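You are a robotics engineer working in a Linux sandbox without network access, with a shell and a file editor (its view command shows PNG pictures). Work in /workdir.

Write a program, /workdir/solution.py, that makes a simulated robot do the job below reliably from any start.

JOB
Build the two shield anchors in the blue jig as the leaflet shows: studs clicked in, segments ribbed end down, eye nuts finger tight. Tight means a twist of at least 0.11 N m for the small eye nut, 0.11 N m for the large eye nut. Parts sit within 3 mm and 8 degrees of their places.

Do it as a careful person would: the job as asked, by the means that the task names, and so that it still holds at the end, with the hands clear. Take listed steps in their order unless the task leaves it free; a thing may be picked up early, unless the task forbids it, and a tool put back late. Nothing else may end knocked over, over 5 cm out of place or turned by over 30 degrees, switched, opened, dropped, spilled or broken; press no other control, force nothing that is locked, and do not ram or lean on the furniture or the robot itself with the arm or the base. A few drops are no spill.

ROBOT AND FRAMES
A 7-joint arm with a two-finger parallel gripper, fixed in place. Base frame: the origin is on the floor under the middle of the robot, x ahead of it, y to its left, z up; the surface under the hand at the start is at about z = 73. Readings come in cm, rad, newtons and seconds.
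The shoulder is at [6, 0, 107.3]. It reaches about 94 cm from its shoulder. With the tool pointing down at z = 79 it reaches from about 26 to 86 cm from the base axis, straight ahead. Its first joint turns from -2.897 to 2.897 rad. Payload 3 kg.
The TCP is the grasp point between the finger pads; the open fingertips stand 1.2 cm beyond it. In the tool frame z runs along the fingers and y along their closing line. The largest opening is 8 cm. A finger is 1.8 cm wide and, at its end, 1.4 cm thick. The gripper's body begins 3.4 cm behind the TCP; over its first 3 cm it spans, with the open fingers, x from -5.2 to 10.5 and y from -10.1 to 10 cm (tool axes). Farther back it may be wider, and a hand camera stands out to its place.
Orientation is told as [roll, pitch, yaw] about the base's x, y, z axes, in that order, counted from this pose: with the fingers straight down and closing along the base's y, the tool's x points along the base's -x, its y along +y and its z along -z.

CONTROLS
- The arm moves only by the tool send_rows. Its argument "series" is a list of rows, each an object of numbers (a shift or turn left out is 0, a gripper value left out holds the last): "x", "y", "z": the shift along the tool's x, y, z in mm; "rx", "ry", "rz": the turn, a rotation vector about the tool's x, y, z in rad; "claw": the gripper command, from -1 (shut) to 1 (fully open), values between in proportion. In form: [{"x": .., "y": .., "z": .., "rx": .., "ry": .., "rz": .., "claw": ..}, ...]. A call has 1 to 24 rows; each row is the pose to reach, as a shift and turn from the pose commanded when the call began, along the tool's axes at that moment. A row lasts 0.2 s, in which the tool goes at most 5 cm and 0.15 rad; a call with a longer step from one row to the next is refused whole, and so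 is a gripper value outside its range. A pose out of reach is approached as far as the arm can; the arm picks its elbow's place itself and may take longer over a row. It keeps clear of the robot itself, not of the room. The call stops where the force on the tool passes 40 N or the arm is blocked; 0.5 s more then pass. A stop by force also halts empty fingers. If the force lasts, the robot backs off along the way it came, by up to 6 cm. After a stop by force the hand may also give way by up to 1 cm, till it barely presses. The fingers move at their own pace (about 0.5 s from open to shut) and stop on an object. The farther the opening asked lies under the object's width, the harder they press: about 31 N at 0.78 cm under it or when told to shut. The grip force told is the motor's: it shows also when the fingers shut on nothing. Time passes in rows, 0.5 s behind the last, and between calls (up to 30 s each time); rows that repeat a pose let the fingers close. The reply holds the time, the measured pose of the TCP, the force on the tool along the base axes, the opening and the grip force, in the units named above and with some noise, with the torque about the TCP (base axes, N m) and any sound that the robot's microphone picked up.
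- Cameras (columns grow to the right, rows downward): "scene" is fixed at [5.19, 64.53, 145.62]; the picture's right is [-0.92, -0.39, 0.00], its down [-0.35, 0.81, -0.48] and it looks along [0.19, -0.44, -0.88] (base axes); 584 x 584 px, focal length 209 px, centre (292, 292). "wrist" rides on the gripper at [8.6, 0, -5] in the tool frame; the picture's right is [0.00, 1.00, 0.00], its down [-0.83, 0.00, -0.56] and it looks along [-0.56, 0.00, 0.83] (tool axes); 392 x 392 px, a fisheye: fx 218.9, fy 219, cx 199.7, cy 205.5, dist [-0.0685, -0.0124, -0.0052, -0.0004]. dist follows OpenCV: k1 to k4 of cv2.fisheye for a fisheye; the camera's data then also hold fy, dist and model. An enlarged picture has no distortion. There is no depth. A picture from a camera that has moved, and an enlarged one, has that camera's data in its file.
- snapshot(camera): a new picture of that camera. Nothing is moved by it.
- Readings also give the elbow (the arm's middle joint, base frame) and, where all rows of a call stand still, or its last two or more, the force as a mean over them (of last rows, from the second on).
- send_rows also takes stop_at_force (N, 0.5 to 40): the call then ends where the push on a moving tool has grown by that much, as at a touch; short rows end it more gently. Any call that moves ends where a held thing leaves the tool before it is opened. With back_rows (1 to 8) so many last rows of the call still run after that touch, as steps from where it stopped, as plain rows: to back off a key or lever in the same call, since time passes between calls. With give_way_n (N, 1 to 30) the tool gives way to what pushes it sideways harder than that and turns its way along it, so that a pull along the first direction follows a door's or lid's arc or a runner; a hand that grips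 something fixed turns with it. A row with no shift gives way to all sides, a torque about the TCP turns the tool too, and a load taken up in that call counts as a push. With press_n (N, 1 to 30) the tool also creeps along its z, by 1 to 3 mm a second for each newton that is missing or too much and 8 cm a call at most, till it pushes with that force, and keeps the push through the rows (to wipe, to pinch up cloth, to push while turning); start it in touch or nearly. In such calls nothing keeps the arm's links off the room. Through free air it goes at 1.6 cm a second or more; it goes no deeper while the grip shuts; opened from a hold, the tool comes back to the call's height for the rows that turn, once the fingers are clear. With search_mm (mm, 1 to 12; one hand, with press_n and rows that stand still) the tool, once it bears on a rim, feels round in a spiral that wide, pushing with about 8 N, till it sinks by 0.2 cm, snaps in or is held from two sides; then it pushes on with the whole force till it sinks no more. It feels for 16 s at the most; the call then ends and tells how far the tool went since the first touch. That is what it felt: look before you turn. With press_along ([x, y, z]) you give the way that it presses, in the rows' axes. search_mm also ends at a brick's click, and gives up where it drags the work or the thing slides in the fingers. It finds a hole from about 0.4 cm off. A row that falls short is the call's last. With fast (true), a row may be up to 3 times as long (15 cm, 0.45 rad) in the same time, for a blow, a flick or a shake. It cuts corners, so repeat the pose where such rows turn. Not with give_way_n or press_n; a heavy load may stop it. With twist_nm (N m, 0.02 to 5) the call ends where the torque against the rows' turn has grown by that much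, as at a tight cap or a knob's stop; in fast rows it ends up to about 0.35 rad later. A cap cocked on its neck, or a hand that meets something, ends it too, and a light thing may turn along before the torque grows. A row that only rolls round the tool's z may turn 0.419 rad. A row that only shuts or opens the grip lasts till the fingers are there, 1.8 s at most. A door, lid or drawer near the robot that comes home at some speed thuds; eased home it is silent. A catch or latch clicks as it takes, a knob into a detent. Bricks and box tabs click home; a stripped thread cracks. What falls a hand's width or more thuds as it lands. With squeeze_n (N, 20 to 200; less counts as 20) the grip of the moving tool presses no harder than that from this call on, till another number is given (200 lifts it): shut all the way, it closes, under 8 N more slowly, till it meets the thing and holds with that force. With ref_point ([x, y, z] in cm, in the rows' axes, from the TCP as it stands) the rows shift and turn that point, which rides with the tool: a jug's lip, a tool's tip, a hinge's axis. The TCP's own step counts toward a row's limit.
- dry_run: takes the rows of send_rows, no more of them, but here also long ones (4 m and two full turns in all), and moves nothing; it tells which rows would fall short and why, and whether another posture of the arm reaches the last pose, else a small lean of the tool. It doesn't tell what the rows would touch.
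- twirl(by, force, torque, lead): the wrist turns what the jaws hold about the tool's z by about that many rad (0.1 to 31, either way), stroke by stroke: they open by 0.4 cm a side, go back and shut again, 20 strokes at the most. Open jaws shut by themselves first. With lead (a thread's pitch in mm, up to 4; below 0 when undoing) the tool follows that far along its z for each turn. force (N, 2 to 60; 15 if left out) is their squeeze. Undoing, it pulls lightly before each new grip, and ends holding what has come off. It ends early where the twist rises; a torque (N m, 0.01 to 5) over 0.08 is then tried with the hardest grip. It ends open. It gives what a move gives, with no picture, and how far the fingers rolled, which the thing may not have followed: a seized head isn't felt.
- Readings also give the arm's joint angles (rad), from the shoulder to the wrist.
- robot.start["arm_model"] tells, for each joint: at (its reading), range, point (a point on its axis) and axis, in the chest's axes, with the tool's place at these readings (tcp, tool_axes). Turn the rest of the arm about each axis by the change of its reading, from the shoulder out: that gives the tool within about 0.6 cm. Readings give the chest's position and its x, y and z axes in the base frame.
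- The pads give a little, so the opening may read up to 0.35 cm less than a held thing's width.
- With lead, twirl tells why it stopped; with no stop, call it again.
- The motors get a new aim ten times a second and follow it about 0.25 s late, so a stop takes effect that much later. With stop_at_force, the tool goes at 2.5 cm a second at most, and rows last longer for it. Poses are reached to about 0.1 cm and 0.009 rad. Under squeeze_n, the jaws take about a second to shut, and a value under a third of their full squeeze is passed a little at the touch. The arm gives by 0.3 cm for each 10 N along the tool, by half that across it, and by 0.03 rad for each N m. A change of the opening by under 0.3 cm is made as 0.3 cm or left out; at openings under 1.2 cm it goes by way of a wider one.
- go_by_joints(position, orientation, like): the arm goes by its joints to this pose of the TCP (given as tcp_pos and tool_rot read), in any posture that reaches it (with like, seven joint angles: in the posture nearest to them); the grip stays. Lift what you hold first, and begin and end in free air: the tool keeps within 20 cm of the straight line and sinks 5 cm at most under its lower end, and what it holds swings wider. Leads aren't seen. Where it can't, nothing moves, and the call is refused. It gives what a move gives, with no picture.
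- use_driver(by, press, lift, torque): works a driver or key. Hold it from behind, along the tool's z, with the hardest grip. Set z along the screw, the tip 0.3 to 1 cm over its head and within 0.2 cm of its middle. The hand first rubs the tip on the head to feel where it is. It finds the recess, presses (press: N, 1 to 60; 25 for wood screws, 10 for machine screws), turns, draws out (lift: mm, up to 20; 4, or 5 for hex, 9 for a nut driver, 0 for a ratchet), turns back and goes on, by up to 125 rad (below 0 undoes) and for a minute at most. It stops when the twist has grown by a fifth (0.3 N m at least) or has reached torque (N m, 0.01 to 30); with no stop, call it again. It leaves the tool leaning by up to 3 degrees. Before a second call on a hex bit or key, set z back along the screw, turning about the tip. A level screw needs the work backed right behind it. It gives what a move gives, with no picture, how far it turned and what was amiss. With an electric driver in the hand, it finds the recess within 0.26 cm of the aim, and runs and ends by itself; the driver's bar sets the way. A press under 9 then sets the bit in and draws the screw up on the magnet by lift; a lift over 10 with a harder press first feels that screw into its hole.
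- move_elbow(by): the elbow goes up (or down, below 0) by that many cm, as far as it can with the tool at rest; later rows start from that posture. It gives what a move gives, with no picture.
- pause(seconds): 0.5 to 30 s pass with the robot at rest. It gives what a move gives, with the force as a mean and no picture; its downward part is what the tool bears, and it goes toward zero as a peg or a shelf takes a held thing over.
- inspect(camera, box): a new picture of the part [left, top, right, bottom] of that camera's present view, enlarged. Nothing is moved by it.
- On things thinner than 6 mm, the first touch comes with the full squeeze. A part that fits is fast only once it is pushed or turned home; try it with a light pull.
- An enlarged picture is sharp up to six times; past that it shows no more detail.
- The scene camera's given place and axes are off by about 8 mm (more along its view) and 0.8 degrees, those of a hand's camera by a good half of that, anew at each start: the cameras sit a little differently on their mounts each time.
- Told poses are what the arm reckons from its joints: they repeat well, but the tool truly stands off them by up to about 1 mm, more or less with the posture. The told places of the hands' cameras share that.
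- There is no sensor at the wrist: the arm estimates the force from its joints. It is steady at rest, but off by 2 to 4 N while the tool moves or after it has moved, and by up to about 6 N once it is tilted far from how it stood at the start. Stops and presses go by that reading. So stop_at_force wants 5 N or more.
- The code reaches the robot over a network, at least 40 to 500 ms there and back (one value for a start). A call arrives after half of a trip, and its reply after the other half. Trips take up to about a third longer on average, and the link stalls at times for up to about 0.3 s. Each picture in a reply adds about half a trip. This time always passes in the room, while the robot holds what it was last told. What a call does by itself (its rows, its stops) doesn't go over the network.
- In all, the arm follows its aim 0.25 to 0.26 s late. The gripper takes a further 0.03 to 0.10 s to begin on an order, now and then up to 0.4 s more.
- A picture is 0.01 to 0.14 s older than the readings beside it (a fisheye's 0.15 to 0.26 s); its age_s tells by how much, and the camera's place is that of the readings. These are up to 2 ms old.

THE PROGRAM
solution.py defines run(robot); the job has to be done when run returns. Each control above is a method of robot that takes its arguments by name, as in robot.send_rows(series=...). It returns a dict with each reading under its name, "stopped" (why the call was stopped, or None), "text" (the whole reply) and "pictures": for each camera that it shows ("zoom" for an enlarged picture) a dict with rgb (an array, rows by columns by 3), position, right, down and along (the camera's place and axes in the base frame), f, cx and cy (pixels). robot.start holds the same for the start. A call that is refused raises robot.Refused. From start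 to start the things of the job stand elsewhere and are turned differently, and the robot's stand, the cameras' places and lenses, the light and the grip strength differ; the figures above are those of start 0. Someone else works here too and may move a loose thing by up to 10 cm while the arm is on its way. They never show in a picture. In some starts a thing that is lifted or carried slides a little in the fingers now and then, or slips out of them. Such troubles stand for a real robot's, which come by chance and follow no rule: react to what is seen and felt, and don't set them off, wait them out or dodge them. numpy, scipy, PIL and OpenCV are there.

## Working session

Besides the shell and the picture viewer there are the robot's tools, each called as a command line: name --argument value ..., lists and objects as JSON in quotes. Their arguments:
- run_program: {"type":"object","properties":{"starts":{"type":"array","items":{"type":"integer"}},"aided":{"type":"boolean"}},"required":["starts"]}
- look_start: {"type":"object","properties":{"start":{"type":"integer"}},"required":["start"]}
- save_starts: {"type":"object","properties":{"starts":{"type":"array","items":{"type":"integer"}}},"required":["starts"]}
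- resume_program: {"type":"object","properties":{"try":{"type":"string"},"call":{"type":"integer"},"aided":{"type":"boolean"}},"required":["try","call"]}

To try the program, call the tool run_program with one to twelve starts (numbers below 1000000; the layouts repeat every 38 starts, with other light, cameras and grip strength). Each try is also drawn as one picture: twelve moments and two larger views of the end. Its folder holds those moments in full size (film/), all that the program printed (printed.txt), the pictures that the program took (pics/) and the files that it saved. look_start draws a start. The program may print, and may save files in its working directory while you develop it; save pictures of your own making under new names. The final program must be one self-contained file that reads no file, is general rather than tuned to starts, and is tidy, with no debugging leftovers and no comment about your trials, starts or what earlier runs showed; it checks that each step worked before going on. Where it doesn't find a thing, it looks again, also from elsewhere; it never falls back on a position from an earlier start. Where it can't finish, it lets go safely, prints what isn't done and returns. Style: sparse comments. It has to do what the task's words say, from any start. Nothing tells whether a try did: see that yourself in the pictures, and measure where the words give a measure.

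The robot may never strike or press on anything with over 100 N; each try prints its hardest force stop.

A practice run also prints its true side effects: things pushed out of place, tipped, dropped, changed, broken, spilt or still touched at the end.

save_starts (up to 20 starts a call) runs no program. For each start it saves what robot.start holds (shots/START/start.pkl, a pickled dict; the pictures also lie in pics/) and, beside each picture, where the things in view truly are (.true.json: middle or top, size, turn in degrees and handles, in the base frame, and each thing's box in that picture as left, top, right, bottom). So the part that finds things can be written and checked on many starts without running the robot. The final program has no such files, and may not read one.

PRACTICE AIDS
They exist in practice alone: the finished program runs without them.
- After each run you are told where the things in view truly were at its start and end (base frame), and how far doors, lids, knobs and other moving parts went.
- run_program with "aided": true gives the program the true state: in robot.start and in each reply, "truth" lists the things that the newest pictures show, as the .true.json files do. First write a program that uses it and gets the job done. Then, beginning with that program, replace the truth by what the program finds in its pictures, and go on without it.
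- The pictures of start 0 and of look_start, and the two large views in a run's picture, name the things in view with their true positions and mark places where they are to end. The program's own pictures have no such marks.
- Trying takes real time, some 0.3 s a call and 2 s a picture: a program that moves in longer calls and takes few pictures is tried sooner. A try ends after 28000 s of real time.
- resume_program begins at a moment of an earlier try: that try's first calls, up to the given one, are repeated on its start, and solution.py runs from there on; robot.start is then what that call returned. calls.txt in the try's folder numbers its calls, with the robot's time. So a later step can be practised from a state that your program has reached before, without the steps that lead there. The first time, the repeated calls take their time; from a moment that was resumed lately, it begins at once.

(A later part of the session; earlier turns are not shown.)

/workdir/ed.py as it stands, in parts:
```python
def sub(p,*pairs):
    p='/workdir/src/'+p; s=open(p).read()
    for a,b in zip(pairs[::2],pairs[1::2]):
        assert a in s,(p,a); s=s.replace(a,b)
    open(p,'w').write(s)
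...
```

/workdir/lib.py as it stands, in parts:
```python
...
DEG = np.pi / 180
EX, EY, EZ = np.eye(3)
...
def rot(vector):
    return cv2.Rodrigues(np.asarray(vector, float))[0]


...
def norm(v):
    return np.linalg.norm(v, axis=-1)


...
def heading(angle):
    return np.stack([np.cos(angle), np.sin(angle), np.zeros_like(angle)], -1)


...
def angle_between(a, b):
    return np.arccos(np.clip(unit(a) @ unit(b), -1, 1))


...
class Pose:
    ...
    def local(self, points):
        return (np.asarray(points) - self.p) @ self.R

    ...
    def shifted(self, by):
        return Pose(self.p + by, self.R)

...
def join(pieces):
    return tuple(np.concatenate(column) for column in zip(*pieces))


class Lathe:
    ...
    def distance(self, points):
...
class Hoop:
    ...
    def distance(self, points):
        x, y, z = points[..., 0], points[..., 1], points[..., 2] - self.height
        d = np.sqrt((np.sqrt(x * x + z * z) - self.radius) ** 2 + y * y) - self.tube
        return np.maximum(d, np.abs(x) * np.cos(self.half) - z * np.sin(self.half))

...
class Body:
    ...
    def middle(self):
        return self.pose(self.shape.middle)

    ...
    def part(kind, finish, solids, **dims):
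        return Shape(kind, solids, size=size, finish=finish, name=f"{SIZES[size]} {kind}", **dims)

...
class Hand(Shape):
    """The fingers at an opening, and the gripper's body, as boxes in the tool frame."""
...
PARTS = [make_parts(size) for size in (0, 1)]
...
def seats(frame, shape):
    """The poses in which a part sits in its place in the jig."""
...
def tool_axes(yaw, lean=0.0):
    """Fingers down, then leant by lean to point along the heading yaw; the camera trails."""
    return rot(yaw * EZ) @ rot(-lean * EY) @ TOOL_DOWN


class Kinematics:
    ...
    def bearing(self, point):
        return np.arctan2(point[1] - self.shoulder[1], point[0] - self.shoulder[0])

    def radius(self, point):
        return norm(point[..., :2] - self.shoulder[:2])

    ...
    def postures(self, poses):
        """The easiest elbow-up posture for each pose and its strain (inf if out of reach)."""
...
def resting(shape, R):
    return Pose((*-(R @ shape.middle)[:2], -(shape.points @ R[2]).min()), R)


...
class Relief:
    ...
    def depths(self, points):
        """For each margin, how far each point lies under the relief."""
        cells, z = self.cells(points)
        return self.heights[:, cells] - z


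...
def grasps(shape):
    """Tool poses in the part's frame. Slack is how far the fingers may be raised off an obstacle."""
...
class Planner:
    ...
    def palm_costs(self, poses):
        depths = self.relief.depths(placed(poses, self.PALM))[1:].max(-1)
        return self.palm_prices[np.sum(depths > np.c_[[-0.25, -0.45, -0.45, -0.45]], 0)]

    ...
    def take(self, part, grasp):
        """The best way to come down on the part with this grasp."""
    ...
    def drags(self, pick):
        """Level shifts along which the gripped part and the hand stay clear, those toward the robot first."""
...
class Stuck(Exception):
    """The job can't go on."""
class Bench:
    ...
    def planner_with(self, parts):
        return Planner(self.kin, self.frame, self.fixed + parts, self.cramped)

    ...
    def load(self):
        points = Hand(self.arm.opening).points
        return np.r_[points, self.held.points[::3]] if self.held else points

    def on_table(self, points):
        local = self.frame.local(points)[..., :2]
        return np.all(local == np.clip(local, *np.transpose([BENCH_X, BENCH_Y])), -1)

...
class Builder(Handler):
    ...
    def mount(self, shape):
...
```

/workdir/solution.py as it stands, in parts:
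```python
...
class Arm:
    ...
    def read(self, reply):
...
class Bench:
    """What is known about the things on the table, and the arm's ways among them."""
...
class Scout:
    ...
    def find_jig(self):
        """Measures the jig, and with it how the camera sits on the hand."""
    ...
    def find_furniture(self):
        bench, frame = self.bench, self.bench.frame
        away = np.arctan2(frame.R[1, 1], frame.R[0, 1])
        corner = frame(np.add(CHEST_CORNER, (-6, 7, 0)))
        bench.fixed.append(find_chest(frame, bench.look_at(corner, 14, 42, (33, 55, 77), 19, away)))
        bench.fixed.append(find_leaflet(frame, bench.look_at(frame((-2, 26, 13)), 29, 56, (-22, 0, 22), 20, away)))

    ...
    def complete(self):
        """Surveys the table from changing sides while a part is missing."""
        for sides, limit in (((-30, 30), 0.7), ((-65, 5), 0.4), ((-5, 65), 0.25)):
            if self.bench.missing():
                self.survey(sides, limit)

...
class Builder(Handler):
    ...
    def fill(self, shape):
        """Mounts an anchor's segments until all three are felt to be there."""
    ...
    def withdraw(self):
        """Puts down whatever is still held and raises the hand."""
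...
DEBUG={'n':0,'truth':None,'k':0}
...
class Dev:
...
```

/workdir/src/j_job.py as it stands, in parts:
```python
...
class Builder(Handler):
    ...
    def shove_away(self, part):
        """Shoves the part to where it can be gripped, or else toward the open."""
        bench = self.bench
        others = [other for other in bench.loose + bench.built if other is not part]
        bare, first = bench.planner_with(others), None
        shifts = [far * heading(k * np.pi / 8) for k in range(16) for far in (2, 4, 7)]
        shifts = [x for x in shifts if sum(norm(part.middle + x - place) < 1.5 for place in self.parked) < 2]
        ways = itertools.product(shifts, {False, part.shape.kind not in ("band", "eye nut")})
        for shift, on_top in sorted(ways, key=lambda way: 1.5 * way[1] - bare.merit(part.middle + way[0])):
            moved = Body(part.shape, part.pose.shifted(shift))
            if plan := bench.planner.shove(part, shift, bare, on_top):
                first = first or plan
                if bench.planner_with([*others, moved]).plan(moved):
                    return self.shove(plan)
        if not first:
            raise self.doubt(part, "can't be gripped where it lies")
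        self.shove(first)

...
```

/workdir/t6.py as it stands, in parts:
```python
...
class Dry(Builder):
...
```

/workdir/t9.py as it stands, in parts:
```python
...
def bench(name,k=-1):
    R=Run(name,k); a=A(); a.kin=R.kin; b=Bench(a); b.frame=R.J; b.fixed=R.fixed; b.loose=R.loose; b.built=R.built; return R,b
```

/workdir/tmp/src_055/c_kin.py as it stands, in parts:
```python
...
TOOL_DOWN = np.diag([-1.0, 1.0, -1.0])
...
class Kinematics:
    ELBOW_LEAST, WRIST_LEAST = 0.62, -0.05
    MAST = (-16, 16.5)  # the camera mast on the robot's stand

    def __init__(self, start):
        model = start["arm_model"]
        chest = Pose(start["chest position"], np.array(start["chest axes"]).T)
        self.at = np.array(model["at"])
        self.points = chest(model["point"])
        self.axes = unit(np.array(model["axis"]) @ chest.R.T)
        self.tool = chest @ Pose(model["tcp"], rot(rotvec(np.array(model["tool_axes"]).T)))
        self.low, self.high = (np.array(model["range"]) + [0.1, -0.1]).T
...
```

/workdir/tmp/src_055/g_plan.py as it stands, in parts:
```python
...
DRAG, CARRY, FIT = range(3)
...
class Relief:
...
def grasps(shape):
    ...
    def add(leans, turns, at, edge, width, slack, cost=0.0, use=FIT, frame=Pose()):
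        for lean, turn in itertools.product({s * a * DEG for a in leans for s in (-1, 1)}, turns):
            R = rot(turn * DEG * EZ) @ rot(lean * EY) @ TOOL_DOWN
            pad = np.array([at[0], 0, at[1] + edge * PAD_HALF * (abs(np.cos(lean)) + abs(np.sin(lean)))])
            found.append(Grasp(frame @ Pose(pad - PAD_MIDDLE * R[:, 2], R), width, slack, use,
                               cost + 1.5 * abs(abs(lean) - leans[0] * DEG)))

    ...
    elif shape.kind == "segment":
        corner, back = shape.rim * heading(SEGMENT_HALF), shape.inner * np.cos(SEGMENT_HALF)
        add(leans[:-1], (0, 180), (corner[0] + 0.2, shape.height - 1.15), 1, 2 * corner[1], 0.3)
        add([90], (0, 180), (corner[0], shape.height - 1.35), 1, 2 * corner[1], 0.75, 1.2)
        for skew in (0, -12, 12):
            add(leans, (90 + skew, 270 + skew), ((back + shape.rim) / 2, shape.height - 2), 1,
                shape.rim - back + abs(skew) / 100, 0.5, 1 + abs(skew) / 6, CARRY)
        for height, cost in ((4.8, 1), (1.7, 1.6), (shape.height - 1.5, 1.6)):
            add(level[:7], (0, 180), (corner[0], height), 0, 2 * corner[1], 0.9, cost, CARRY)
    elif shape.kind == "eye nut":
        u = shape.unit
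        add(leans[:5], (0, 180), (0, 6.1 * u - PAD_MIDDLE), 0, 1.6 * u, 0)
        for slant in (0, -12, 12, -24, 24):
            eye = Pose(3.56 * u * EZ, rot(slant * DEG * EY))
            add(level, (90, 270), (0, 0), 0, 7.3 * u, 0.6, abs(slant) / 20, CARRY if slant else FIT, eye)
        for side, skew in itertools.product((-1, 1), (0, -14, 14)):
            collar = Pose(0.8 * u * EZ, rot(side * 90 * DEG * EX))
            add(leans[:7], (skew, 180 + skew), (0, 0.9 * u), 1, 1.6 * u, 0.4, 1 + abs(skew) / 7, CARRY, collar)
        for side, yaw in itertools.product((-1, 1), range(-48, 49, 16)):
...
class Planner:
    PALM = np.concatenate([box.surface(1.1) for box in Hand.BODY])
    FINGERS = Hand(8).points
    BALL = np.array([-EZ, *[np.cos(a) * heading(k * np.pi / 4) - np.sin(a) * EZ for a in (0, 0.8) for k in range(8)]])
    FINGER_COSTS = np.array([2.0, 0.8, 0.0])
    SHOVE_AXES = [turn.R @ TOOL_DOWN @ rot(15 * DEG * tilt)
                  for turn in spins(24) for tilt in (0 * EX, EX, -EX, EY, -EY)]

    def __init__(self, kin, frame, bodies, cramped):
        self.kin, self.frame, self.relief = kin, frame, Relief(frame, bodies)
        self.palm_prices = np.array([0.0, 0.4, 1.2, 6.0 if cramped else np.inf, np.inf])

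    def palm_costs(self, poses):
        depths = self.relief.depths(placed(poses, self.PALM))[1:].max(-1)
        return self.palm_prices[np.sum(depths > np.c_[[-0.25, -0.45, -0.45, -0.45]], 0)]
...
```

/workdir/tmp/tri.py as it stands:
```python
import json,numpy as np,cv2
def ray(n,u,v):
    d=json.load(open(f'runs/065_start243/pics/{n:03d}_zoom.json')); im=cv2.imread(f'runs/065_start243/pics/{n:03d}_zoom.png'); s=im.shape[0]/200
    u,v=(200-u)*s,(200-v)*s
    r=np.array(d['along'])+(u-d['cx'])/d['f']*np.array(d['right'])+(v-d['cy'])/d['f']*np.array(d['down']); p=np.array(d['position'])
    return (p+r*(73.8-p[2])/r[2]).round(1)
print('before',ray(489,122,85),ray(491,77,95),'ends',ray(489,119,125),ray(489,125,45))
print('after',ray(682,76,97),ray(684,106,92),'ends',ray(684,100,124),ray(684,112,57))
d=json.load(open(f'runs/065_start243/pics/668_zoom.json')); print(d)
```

```bash
cd /workdir && export OMP_NUM_THREADS=1 && cat > t26.py <<'E'
from t9 import *
R,b=bench('043_start15',0)
kin=b.kin=b.arm.kin=Kinematics(pickle.load(open('shots/243/start.pkl','rb'))); b.loose=[]; b.cramped=True; P=b.planner
print(pickle.load(open('shots/243/start.pkl','rb'))['arm_model']['range'])
br=kin.bearing([84.3,44.3]); rs=np.arange(76,92,.25)
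for el in (.62,.5):
 kin.low[3]=el
 for yaw in (0,20):
  for lean in (0,15,30,38,45,52):
    o=[]
    for z in (74.2,79,91):
        poses=[Pose([*(kin.shoulder+r*heading(br))[:2],z],tool_axes(br+yaw*DEG,lean*DEG)) for r in rs]
        q,s=kin.postures(poses); ok=np.isfinite(s); k=np.flatnonzero(ok)[-1]
        o.append((rs[k],q[k].round(2)[[3,4,5]],P.palm_costs(poses)[k]))
    print(el,yaw,lean,*[f'{a} {q} {c}' for a,q,c in o],sep=' | ')
E
python t26.py
```

```text
[[-2.86234, 2.86234], [-1.72788, 1.72788], [-2.86234, 2.86234], [0.10472, 3.03687], [-2.86234, 2.86234], [-0.57596, 3.12414], [-3.64774, 2.07694]]
0.62 | 0 | 0 | 79.25 [ 0.68 -0.01  1.09] 6.0 | 80.0 [0.66 0.01 1.17] 0.4 | 80.25 [0.66 0.01 1.33] 0.0
0.62 | 0 | 15 | 83.75 [ 0.67 -0.01  0.79] inf | 84.75 [ 0.63 -0.01  0.87] 6.0 | 85.5 [0.64 0.01 1.04] 0.0
0.62 | 0 | 30 | 86.75 [ 0.68 -0.03  0.46] inf | 88.0 [ 0.67 -0.02  0.54] 1.2 | 89.5 [ 0.66 -0.01  0.71] 0.4
0.62 | 0 | 38 | 87.75 [ 0.66 -0.06  0.29] inf | 89.25 [ 0.62 -0.04  0.38] 1.2 | 91.0 [ 0.68 -0.02  0.52] 0.4
0.62 | 0 | 45 | 88.0 [ 0.67 -0.11  0.13] inf | 89.75 [ 0.62 -0.07  0.22] 1.2 | 91.75 [ 0.73 -0.04  0.35] 0.4
0.62 | 0 | 52 | 88.0 [ 0.63 -0.19 -0.01] inf | 89.75 [ 0.64 -0.15  0.06] 6.0 | 91.75 [0.82 0.16 0.15] 0.4
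0.62 | 20 | 0 | 79.25 [0.68 0.01 1.09] 0.0 | 80.0 [0.66 0.01 1.17] 0.0 | 80.25 [0.66 0.   1.33] 0.0
0.62 | 20 | 15 | 83.5 [0.66 0.09 0.81] 1.2 | 84.5 [0.62 0.06 0.9 ] 0.4 | 85.25 [0.62 0.07 1.07] 0.0
0.62 | 20 | 30 | 86.5 [0.64 0.16 0.54] inf | 87.5 [0.68 0.16 0.58] 0.4 | 89.0 [0.66 0.18 0.76] 0.0
0.62 | 20 | 38 | 87.5 [0.62 0.22 0.4 ] inf | 88.75 [0.64 0.24 0.45] 0.4 | 90.5 [0.66 0.25 0.61] 0.0
0.62 | 20 | 45 | 87.75 [0.67 0.39 0.26] inf | 89.25 [0.67 0.28 0.31] 0.4 | 91.5 [0.65 0.32 0.48] 0.0
0.62 | 20 | 52 | 88.0 [0.64 0.41 0.16] inf | 89.5 [0.67 0.45 0.2 ] 6.0 | 91.75 [0.73 0.49 0.33] 0.0
0.5 | 0 | 0 | 79.5 [ 0.6  -0.    1.13] inf | 80.25 [ 0.56 -0.    1.21] 1.2 | 80.5 [0.57 0.01 1.37] 0.0
0.5 | 0 | 15 | 84.0 [ 0.58 -0.01  0.83] 6.0 | 84.75 [ 0.63 -0.01  0.87] 6.0 | 85.75 [0.52 0.02 1.09] 0.0
0.5 | 0 | 30 | 87.0 [ 0.61 -0.02  0.5 ] inf | 88.25 [ 0.58 -0.02  0.58] 1.2 | 89.75 [ 0.57 -0.01  0.75] 0.4
0.5 | 0 | 38 | 88.0 [ 0.57 -0.04  0.34] inf | 89.25 [ 0.62 -0.04  0.38] 1.2 | 91.25 [ 0.6  -0.02  0.56] 0.4
0.5 | 0 | 45 | 88.25 [ 0.6  -0.09  0.16] inf | 89.75 [ 0.62 -0.07  0.22] 1.2 | 91.75 [0.73 0.07 0.35] 0.4
0.5 | 0 | 52 | 88.0 [ 0.63 -0.19 -0.01] inf | 90.0 [ 0.53 -0.11  0.1 ] 6.0 | 91.75 [0.82 0.16 0.15] 0.4
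0.5 | 20 | 0 | 79.5 [ 0.6  -0.01  1.13] 0.4 | 80.25 [ 0.56 -0.01  1.21] 0.0 | 80.5 [0.57 0.   1.37] 0.0
0.5 | 20 | 15 | 83.75 [0.57 0.06 0.85] 1.2 | 84.5 [0.62 0.09 0.9 ] 0.4 | 85.25 [0.62 0.07 1.07] 0.0
0.5 | 20 | 30 | 86.75 [0.53 0.17 0.59] inf | 87.75 [0.61 0.17 0.62] 0.4 | 89.25 [0.56 0.18 0.81] 0.0
0.5 | 20 | 38 | 87.5 [0.61 0.32 0.41] inf | 89.0 [0.53 0.25 0.5 ] 0.4 | 90.75 [0.57 0.25 0.65] 0.0
0.5 | 20 | 45 | 88.0 [0.61 0.29 0.28] inf | 89.5 [0.59 0.31 0.35] 0.4 | 91.75 [0.56 0.32 0.52] 0.0
0.5 | 20 | 52 | 88.0 [0.64 0.41 0.16] inf | 89.75 [0.59 0.5  0.25] 6.0 | 91.75 [0.73 0.49 0.33] 0.0
```

```bash
cd /workdir && export OMP_NUM_THREADS=1 && sed -i 's/ray(489,122,85)/ray(489,104,85)/; s/ray(489,119,125),ray(489,125,45)/ray(489,101,125),ray(489,108,45)/' tmp/tri.py && python tmp/tri.py | head -2; cat > t25.py <<'E'
from t9 import *
def case(mid,yaw,size=1,hollow_down=1,name='043_start15',kind='segment'):
    R,b=bench(name,0)
    if name=='043_start15': b.kin=b.arm.kin=Kinematics(pickle.load(open('shots/243/start.pkl','rb')))
    S=PARTS[size][kind]
    b.loose=[x for x in b.loose if x.shape.kind not in('segment','stud')]
    b.built=[Body(P['stud'],seats(b.frame,P['stud'])[0]) for P in PARTS if P['stud'] is not S]
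    d=heading(yaw*DEG); x=EZ*(1 if hollow_down else -1); Rm=np.c_[x,np.cross(d,x),d]
    P=resting(S,Rm).shifted(np.array([*mid,73.0])); part=Body(S,P); part=Body(S,P.shifted(np.r_[mid-part.middle[:2],0]))
    if min(o.distance(part.points+.15*EZ).min() for o in b.bodies)<0 or not b.on_table(part.middle): return None
    b.loose.append(part); B=Dry(b); B.out=[]; B.TRIES=8; t=time.time()
    B.scout.complete=lambda:0; B.recover=lambda e:e.args[0]=='shoved' or (_ for _ in ()).throw(Stuck(e.args[0]))
    try: B.mount(S)
    except Stuck as e: B.out.append("!!")
    return f"r{b.kin.radius(part.middle):.1f} yaw{(yaw-b.kin.bearing(part.middle)/DEG+180)%360-180:.0f} {b.frame.local(part.middle).round()[:2]} s{size} {time.time()-t:.0f}s "+' '.join(B.out)
if __name__=='__main__':
  for mid in([82.4,43.0],[84.3,44.3]): print(case(mid,49),flush=True)
E
python t25.py
```

```text
before [82.4 42.9 73.8] [82.3 43.  73.8] ends [80.  39.6 73.8] [85.3 46.9 73.8]
after [84.  44.3 73.8] [83.9 43.9 73.8] ends [81.4 40.9 73.8] [87.2 48.1 73.8]
r87.7 yaw20 [26. 25.] s1 1s RE:Lseg4.9[-32.7,-8.9,,0.3]
r90.0 yaw20 [27. 27.] s1 155s !!
```

```bash
cd /workdir && export OMP_NUM_THREADS=1 && cp -r src tmp/src_065 && cat > t27.py <<'E'
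from t25 import *
g=np.random.default_rng(int(sys.argv[1])); names=sorted(x.split('/')[1] for x in glob.glob('runs/054_*/survey*.pkl')); n=0
while n<int(sys.argv[2]):
    name=names[g.integers(len(names))]; R,b=bench(name,0)
    br=b.kin.bearing(b.frame.p)+g.uniform(-40,30)*DEG; mid=(b.kin.shoulder+g.uniform(80,90)*heading(br))[:2]
    r=case(mid,g.uniform(0,360),g.integers(2),g.integers(2),name)
    if r: print(n,r,flush=True); n+=1
E
mkdir -p tmp/old && (timeout 560 python t27.py 1 30 > tmp/t27_old.txt 2>&1 &) ; sleep 8; cat > tmp/e.py <<'E'
from ed import *
sub('g_plan.py',
'''            add(level[:7], (0, 180), (corner[0], height), 0, 2 * corner[1], 0.9, cost, CARRY)
''','''            add(level[:7], (0, 180), (corner[0], height), 0, 2 * corner[1], 0.9, cost, CARRY)
        add((105, 120, 128, 135), (0, 180), (corner[0], 0.6), 0, 2 * corner[1], 0.9, 2.5, DRAG)
''',
'''    SHOVE_AXES = [turn.R @ TOOL_DOWN @ rot(15 * DEG * tilt)
                  for turn in spins(24) for tilt in (0 * EX, EX, -EX, EY, -EY)]''',
'''    SHOVE_AXES = [turn.R @ TOOL_DOWN @ rot(15 * DEG * tilt)
                  for turn in spins(24) for tilt in (0 * EX, EX, -EX, EY, -EY, 2.4 * EY)]''')
sub('j_job.py',
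'''        shifts = [x for x in shifts if sum(norm(part.middle + x - place) < 1.5 for place in self.parked) < 2]
''','''        shifts = [x for x in shifts if sum(norm(part.middle + x - place) < 1.5 for place in self.parked) < 2
                  and bench.kin.radius(part.middle + x) < max(bench.kin.radius(part.middle), bench.kin.EASY_REACH)]
''')
sub('c_kin.py','''    ELBOW_LEAST, WRIST_LEAST = 0.62, -0.05
''','''    ELBOW_LEAST, WRIST_LEAST = 0.62, -0.05
    EASY_REACH = 78
''')
E
PYTHONPATH=.:$PYTHONPATH python tmp/e.py && ./mk.sh && timeout 550 python t27.py 1 30 > tmp/t27_new.txt 2>&1; cat tmp/t27_old.txt; echo; cat tmp/t27_new.txt
```

```text
0 r81.4 yaw-88 [-36.  14.] s1 3s SHOVE8[ 6. -3.] RE:Lseg2.1[-29.7,-10.3,,0.9]
1 r88.3 yaw128 [20. 15.] s1 27s !!
2 r85.4 yaw74 [-12.  31.] s0 1s !!
3 r84.5 yaw10 [23. 24.] s0 2s RE:sseg2.9[,27.1,-11.,,2.4]
4 r89.6 yaw-171 [-42.  20.] s0 17s !!

0 r81.4 yaw-88 [-36.  14.] s1 3s SHOVE0[ 6. -3.] RE:Lseg2.1[-29.7,-10.3,,0.9]
1 r88.3 yaw128 [20. 15.] s1 14s !!
2 r85.4 yaw74 [-12.  31.] s0 1s !!
3 r84.5 yaw10 [23. 24.] s0 2s RE:sseg2.9[,27.1,-11.,,2.4]
4 r89.6 yaw-171 [-42.  20.] s0 13s !!
5 r89.7 yaw-179 [46.  9.] s0 59s SHOVE8t[-6.  3.] RE:sseg3.5[,24.1,-11.6,,2.4]
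6 r87.8 yaw-175 [ 1. 32.] s1 1s !!
7 r84.6 yaw-17 [ 5. 25.] s0 1s !!
8 r85.9 yaw37 [-25.  29.] s0 1s !!
9 r87.5 yaw20 [11. 31.] s1 1s !!
10 r87.9 yaw4 [-17.  23.] s1 1s !!
11 r88.6 yaw-54 [51.  7.] s0 10s SHOVE0t[-3. -6.] RE:sseg3.7[41.5,-6.4,-0.5]
12 r89.6 yaw0 [-21.  34.] s0 1s !!
13 r81.6 yaw80 [-22.  26.] s1 1s !!
14 r84.0 yaw-8 [41. 14.] s1 1s RE:Lseg4.1[22.4,-5.8,0.4]
15 r84.3 yaw-91 [-5. 29.] s1 1s !!
16 r83.4 yaw142 [-21.  28.] s1 1s !!
17 r82.6 yaw-8 [28. 21.] s1 2s RE:Lseg3.0[32.7,-7.1,0.3]
18 r87.0 yaw3 [-15.  22.] s0 4s SHOVE8t[-5. -5.] RE:sseg2.9[-32.1,-0.4,,2.3] RE:sseg1.6[-24.5,-10.3,,0.9]
19 r84.6 yaw167 [-6. 30.] s0 1s !!
20 r82.8 yaw106 [39. 10.] s0 6s SHOVE8[-7.  0.] sseg10.8
21 r84.9 yaw68 [49.  8.] s0 5s SHOVE0[-6. -3.] RE:sseg1.7[32.1,4.4,1.5] RE:sseg1.9[-31.2,-6.7,,1.,]
22 r83.0 yaw-132 [-17.  23.] s1 1s !!
23 r89.6 yaw131 [45. 16.] s1 16s SHOVE8t[-5. -5.] RE:Lseg2.4[,46.4,-11.9,-0.,]
24 r87.3 yaw61 [48. 13.] s1 9s SHOVE8[-7.  0.] DRAG:Lseg5.7[-3. -8.  0.] RE:Lseg2.2[28.5,-7.,,0.3] Lseg3.6
25 r88.4 yaw126 [38. 16.] s1 7s SHOVE0t[-3. -6.]
26 r85.2 yaw65 [-9. 30.] s1 1s !!
27 r82.0 yaw-68 [-34.  18.] s1 4s SHOVE0[7. 0.] RE:Lseg2.8[-34.7,,0.1,,0.2]
28 r83.8 yaw75 [-12.  20.] s0 1s !!
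29 r84.9 yaw-14 [53.  4.] s1 2s RE:Lseg2.7[,48.6,-14.1,,1.7] RE:Lseg1.5[-31.4,-6.9,,1.,]
```

```bash
cd /workdir && export OMP_NUM_THREADS=1 && python t25.py; sleep 200; grep -v " 1s !!" tmp/t27_old.txt
```

```text
r87.7 yaw20 [26. 25.] s1 1s RE:Lseg4.9[-32.7,-8.9,,0.3]
r90.0 yaw20 [27. 27.] s1 13s SHOVE8t[ 3. -6.] RE:Lseg3.8[,47.5,-13.,,-0.6]
0 r81.4 yaw-88 [-36.  14.] s1 3s SHOVE8[ 6. -3.] RE:Lseg2.1[-29.7,-10.3,,0.9]
1 r88.3 yaw128 [20. 15.] s1 27s !!
3 r84.5 yaw10 [23. 24.] s0 2s RE:sseg2.9[,27.1,-11.,,2.4]
4 r89.6 yaw-171 [-42.  20.] s0 17s !!
5 r89.7 yaw-179 [46.  9.] s0 205s !!
```

```bash
cd /workdir && export OMP_NUM_THREADS=1 && pkill -f t27.py; cat > t28.py <<'E'
from t9 import *
R,b=bench('043_start15',0)
b.kin=b.arm.kin=Kinematics(pickle.load(open('shots/243/start.pkl','rb')))
S=PARTS[1]['segment']; b.loose=[x for x in b.loose if x.shape.kind not in('segment','stud')]
for mid,yaw in(([84.3,44.3],49),([83.5,43.5],49),([88.5,35],25),([89.5,35.5],25)):
    d=heading(yaw*DEG); x=EZ; Rm=np.c_[x,np.cross(d,x),d]
    P=resting(S,Rm).shifted(np.array([*mid,73.0])); part=Body(S,P); part=Body(S,P.shifted(np.r_[mid-part.middle[:2],0]))
    b.loose.append(part); b.cramped=True; P=b.planner; print(mid,b.kin.radius(part.pose.p))
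    for g in grasps(S):
        if g.use!=DRAG: continue
        pose=part.pose@g.pose
        if pose.z[2]>.1: continue
        dd=min(P.relief.depths(pose(Hand(g.width+gap).points))[0].max()+.1 for gap in(2,1.2,.8)); pose=pose.shifted(max(dd,0)*EZ)
        t=P.take(part,g)
        print(round(angle_between(pose.z,-EZ)/DEG),pose.R[2,0].round(1),dd.round(2),b.kin.radius(pose.p).round(1),P.palm_costs([pose]),b.kin.postures([pose])[1],t and len(list(b.planner_with(b.loose[:-1]).drags(t))))
    b.loose.pop()
E
python t28.py
```

```text
[84.3, 44.3] 85.92528087341569
15 0.3 0.67 86.4 [0.4] [inf] None
15 -0.3 0.67 86.4 [0.4] [inf] None
30 0.5 0.8 86.3 [0.] [inf] None
30 -0.5 0.8 86.3 [inf] [0.273] None
38 0.6 0.83 86.3 [0.] [inf] None
38 -0.6 0.83 86.3 [inf] [0.072] None
45 0.7 0.84 86.3 [0.] [0.525] None
45 -0.7 0.84 86.3 [inf] [0.096] None
[83.5, 43.5] 84.84092114779733
15 0.3 0.67 85.3 [0.4] [inf] None
15 -0.3 0.67 85.3 [0.4] [inf] None
30 0.5 0.8 85.3 [0.] [0.639] 17
30 -0.5 0.8 85.3 [inf] [0.024] None
38 0.6 0.83 85.2 [0.] [0.706] 20
38 -0.6 0.83 85.2 [inf] [0.028] None
45 0.7 0.84 85.2 [0.] [0.304] None
45 -0.7 0.84 85.2 [inf] [0.078] None
[88.5, 35] 85.3248821732256
15 0.3 0.66 85.8 [0.] [inf] None
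15 -0.3 0.66 85.8 [0.] [inf] None
30 0.5 0.79 85.8 [0.] [0.134] 26
30 -0.5 0.79 85.8 [inf] [0.031] None
38 0.6 0.82 85.7 [0.] [0.158] 25
38 -0.6 0.82 85.7 [inf] [0.053] None
45 0.7 0.83 85.7 [0.] [0.367] None
45 -0.7 0.83 85.7 [inf] [0.268] None
[89.5, 35.5] 86.44063172131976
15 0.3 0.66 87.0 [0.] [inf] None
15 -0.3 0.66 87.0 [0.] [inf] None
30 0.5 0.78 86.9 [0.] [0.459] 23
30 -0.5 0.78 86.9 [inf] [0.358] None
38 0.6 0.82 86.8 [0.] [0.184] 25
38 -0.6 0.82 86.8 [inf] [0.081] None
45 0.7 0.83 86.8 [0.] [0.356] None
45 -0.7 0.83 86.8 [inf] [0.244] None
```

```bash
cd /workdir && export OMP_NUM_THREADS=1 && sed -i 's/add((105, 120, 128, 135), (0, 180), (corner\[0\], 0.6)/add((120, 128), (0, 180), (corner[0], 0.6)/' src/g_plan.py && ./mk.sh && cat > tmp/res243.py <<'E'
def run(robot):
    now=robot.start; robot=Dev(robot); robot.start=pickle.load(open("/workdir/shots/243/start.pkl",'rb')); DEBUG['T']=[]
    a=Arm(robot); a.read(now); a.aim=a.tool; b=Bench(a); B=Builder(b)
    B.scout.find_jig(); B.scout.find_furniture()
    for P in PARTS:
        b.built.append(Body(P['stud'],seats(b.frame,P['stud'])[0]))
        for s in seats(b.frame,P['segment'])[P['segment'].size:]: b.built.append(Body(P['segment'],s))
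    B.scout.complete()
    try: B.fill(PARTS[1]['segment'])
    except Stuck as e: print(e)
    B.withdraw()
E
cat tmp/res243.py >> solution.py; sed -n 474,484p runs/065_start243/calls.txt | tr '\n' ';'
```

```text
474 646.6 s go_by_joints;475 646.7 s inspect;476 649.3 s go_by_joints;477 649.3 s inspect;478 652.1 s go_by_joints;479 652.2 s inspect;480 655.0 s go_by_joints;481 655.1 s inspect;482 657.3 s go_by_joints;483 657.4 s inspect;484 660.0 s go_by_joints;
```

resume_program --try "065_start243" --call 679

```text
start 243: the program ran to its end; ended at 2041 s after 679 calls; force stops 0; side effects: none; picture: runs/067_start243/film.png
truly, at the start (base frame, cm): small shield segment middle [19.5, 68.1, 77.6], turned -40.0 degrees; small shield segment middle [23.3, 64.9, 77.6], turned -40.0 degrees; small shield segment middle [27.1, 61.7, 77.6], turned -40.0 degrees; small spring band middle [24.9, 76.8, 73.5], turned 173.0 degrees; small shield ferrule middle [23.1, 47.5, 74.5], turned 151.0 degrees; small shield washer middle [26.1, 51.9, 74.8], turned -40.0 degrees; large shield segment middle [38.4, 34.0, 77.3], turned -148.0 degrees; large shield segment middle [76.8, 43.9, 77.3], turned 149.0 degrees; large shield segment middle [79.6, 39.1, 77.3], turned 140.0 degrees; large spring band middle [41.8, 28.7, 73.5], turned 33.0 degrees; large shield ferrule middle [52.3, 24.6, 74.5], turned 96.0 degrees; large shield washer middle [66.1, 16.4, 74.8], turned -48.0 degrees; small cone stud middle [31.7, 57.7, 79.3], turned -40.0 degrees; small eye nut middle [55.8, 53.8, 74.2], turned 99.0 degrees; large cone stud middle [72.4, 21.3, 80.1], turned -48.0 degrees; large eye nut middle [82.7, 12.6, 74.5], turned -38.0 degrees
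truly, at the end (base frame, cm): small shield segment middle [42.5, 49.7, 79.7], turned -44.0 degrees; small shield segment middle [42.0, 47.8, 79.7], turned -165.0 degrees; small shield segment middle [40.7, 49.0, 79.7], turned 72.0 degrees; small spring band middle [24.9, 76.8, 73.5], turned 173.0 degrees; small shield ferrule middle [23.1, 47.5, 74.5], turned 151.0 degrees; small shield washer middle [26.1, 51.9, 74.8], turned -40.0 degrees; large shield segment middle [51.2, 38.4, 80.3], turned -167.0 degrees; large shield segment middle [49.5, 40.0, 80.3], turned 75.0 degrees; large shield segment middle [51.8, 40.5, 80.3], turned -45.0 degrees; large spring band middle [41.8, 28.7, 73.5], turned 33.0 degrees; large shield ferrule middle [52.3, 24.6, 74.5], turned 96.0 degrees; large shield washer middle [66.1, 16.4, 74.8], turned -48.0 degrees; small cone stud middle [41.7, 48.8, 79.8], turned -44.0 degrees; small eye nut middle [55.8, 53.8, 74.2], turned 99.0 degrees; large cone stud middle [50.9, 39.6, 80.6], turned -14.0 degrees; large eye nut middle [82.7, 12.6, 74.5], turned -38.0 degrees
the large segment had to be shoved
the large segment had to be shoved
```

```bash
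cd /workdir; cut -c1-220 runs/067_start243/log.txt
```

```text
[187] collect: missing [] cpu 32 settles 44 wrong [] 
[187]   SHOVE large segment [26.6 26.8  0.7] [ 3.1 -7.4 -0. ] 8 top cost 6.5
[193]   review 0.51 0.67 [ 0.23  0.07 -0.  ] 
[199] RECOVER the large segment had to be shoved
[236] collect: missing ['large segment'] cpu 70 settles 70 wrong [] []
[242]   lodged large segment 0.47 [ 6.   -0.74  3.1 ] 
[385] collect: missing [] cpu 94 settles 103 wrong [] 
[385]   SHOVE large segment [27.  26.1  0.7] [ 0. -8. -0.] 0 top cost 9.2
[391]   review 0.52 0.61 [0.05 0.09 0.  ] 
[397] RECOVER the large segment had to be shoved
[432] collect: missing ['large segment'] cpu 131 settles 136 wrong [] []
[438]   lodged large segment 0.45 [ 6.02 -0.85  3.17] 
[579] collect: missing [] cpu 169 settles 194 wrong [] 
[579] pick large segment [27.  18.6  0.7] cost 2.9 open 4.8 low 1 lean 15
[582]   review 0.47 0.59 [-0.05 -0.09 -0.  ] 
[584]   review 0.43 0.58 [-0.04  0.03 -0.  ] 
[588]   review 0.55 0.55 [0.04 0.02 0.  ] 
[593]   held w2.70 0.46 (wide 0.46) [ 0.02 -0.    0.05] [-0. -0.  0.] 
[593]   SETDOWN
[595]   held w2.70 0.57 (wide 0.62) [-0.03  0.01  0.02] [-0.  0. -0.] 
[597]   held w2.70 0.57 (wide 0.57) [-0.03 -0.    0.02] [-0.  0.  0.] 
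[600]   lower -0.05 from [0.04 0.03 0.89] to [-0.04  0.07] [-1. -2.  4.]  []
[603] pick large segment [-20.5   9.    0.6] cost 2.6 open 4.8 low 1 lean 0
[607]   review 0.47 0.68 [-0.02  0.13  0.  ] 
[609]   review 0.47 0.70 [-0.03  0.11  0.  ] 
[613]   review 0.68 0.62 [ 0.03 -0.1   0.  ] 
[618]   held w2.70 0.64 (wide 0.65) [-0.01 -0.06  0.  ] [0. 1. 1.] 
[618]   SETDOWN
[623]   held w2.70 0.65 (wide 0.65) [-0. -0.  0.] [-0.  0. -0.] 
[625]   held w2.70 0.55 (wide 0.58) [ 0.02 -0.    0.02] [-0.  0. -0.] 
[628]   lower 0.19 from [0.01 0.01 0.76] to [-0.05  0.  ] [-3.  3.  5.] stopped in row 6: the force on the tool changed by []
[631] pick large segment [-28.5 -10.    5.1] cost 0.0 open 4.8 low 0 lean 0
[636]   review 0.50 0.55 [-0.04  0.05  0.  ] 
[638]   review 0.53 0.57 [ 0.03 -0.02  0.  ] 
[642]   review 0.65 0.59 [0. 0. 0.] 
[646]   held w2.75 0.64 (wide 0.67) [-0.02  0.02 -0.02] [-0.  0.  0.] 
[648]   held w2.75 0.67 (wide 0.68) [0.01 0.   0.  ] [-0.  0.  0.] 
[650]   held w2.75 0.74 (wide 0.74) [ 0.02 -0.   -0.03] [ 0. -0.  0.] 
[654]   lower 1.27 from [-0.01 -0.01  2.33] to [0.04 0.07] [0. 1. 2.] stopped in row 9: the force on the tool changed by []
[660]   confirm True 0.66 [6.42 0.19 3.18] 
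[677]   embrace large segment -0.28 F4 d0.09 | -0.25 F-0 d0.03 | -0.25 F-2 d-0.04
```

```bash
cd /workdir && cat src/[a-w]_*.py > solution.py && awk 'length>120' solution.py | wc -l && python -m py_compile solution.py && grep -n "#" solution.py; grep -nE "open\(|pickle|truth|DEBUG|imwrite" solution.py; head -24 solution.py; python - <<'E'
import ast,re,collections
s=open('solution.py').read(); t=ast.parse(s); W=collections.Counter(re.findall(r'\w+',s))
names=set()
for n in ast.walk(t):
    if isinstance(n,(ast.FunctionDef,ast.ClassDef)): names.add(n.name)
    elif isinstance(n,ast.Name) and isinstance(n.ctx,ast.Store): names.add(n.id)
    elif isinstance(n,ast.alias): names.add(n.asname or n.name)
    elif isinstance(n,ast.arg): names.add(n.arg)
print([n for n in names if W[n]<2])
E
```

```text
0
22:# ---------------------------------------------------------------- poses
100:# ---------------------------------------------------------------- solids
101:# Each solid gives its signed distance and its edges (points, tangents) as seen from an eye.
289:# ---------------------------------------------------------------- the things of the job
422:# ---------------------------------------------------------------- arm kinematics
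435:    MAST = (-16, 16.5)  # the camera mast on the robot's stand
509:# ---------------------------------------------------------------- pictures and model fitting
787:# ---------------------------------------------------------------- the robot
880:# ---------------------------------------------------------------- finding things
1114:# ---------------------------------------------------------------- planning
1394:# ---------------------------------------------------------------- the bench
1514:# ---------------------------------------------------------------- looking around
1665:# ---------------------------------------------------------------- handling parts
1862:# ---------------------------------------------------------------- building the anchors
"""Builds two shield anchors in the blue jig.

The wrist camera finds things by fitting their models to the edges in its pictures. Each part is picked up,
measured in the fingers, fitted by touch and checked by eye. Lengths are in cm, angles in rad.
"""
import collections
import contextlib
import functools
import itertools
import warnings

import cv2
import numpy as np
from scipy import ndimage
from scipy.optimize import least_squares
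from scipy.spatial.transform import Rotation

DEG = np.pi / 180
EX, EY, EZ = np.eye(3)


# ---------------------------------------------------------------- poses

def rot(vector):
['run', '__matmul__', 'least_squares', '__call__']
```

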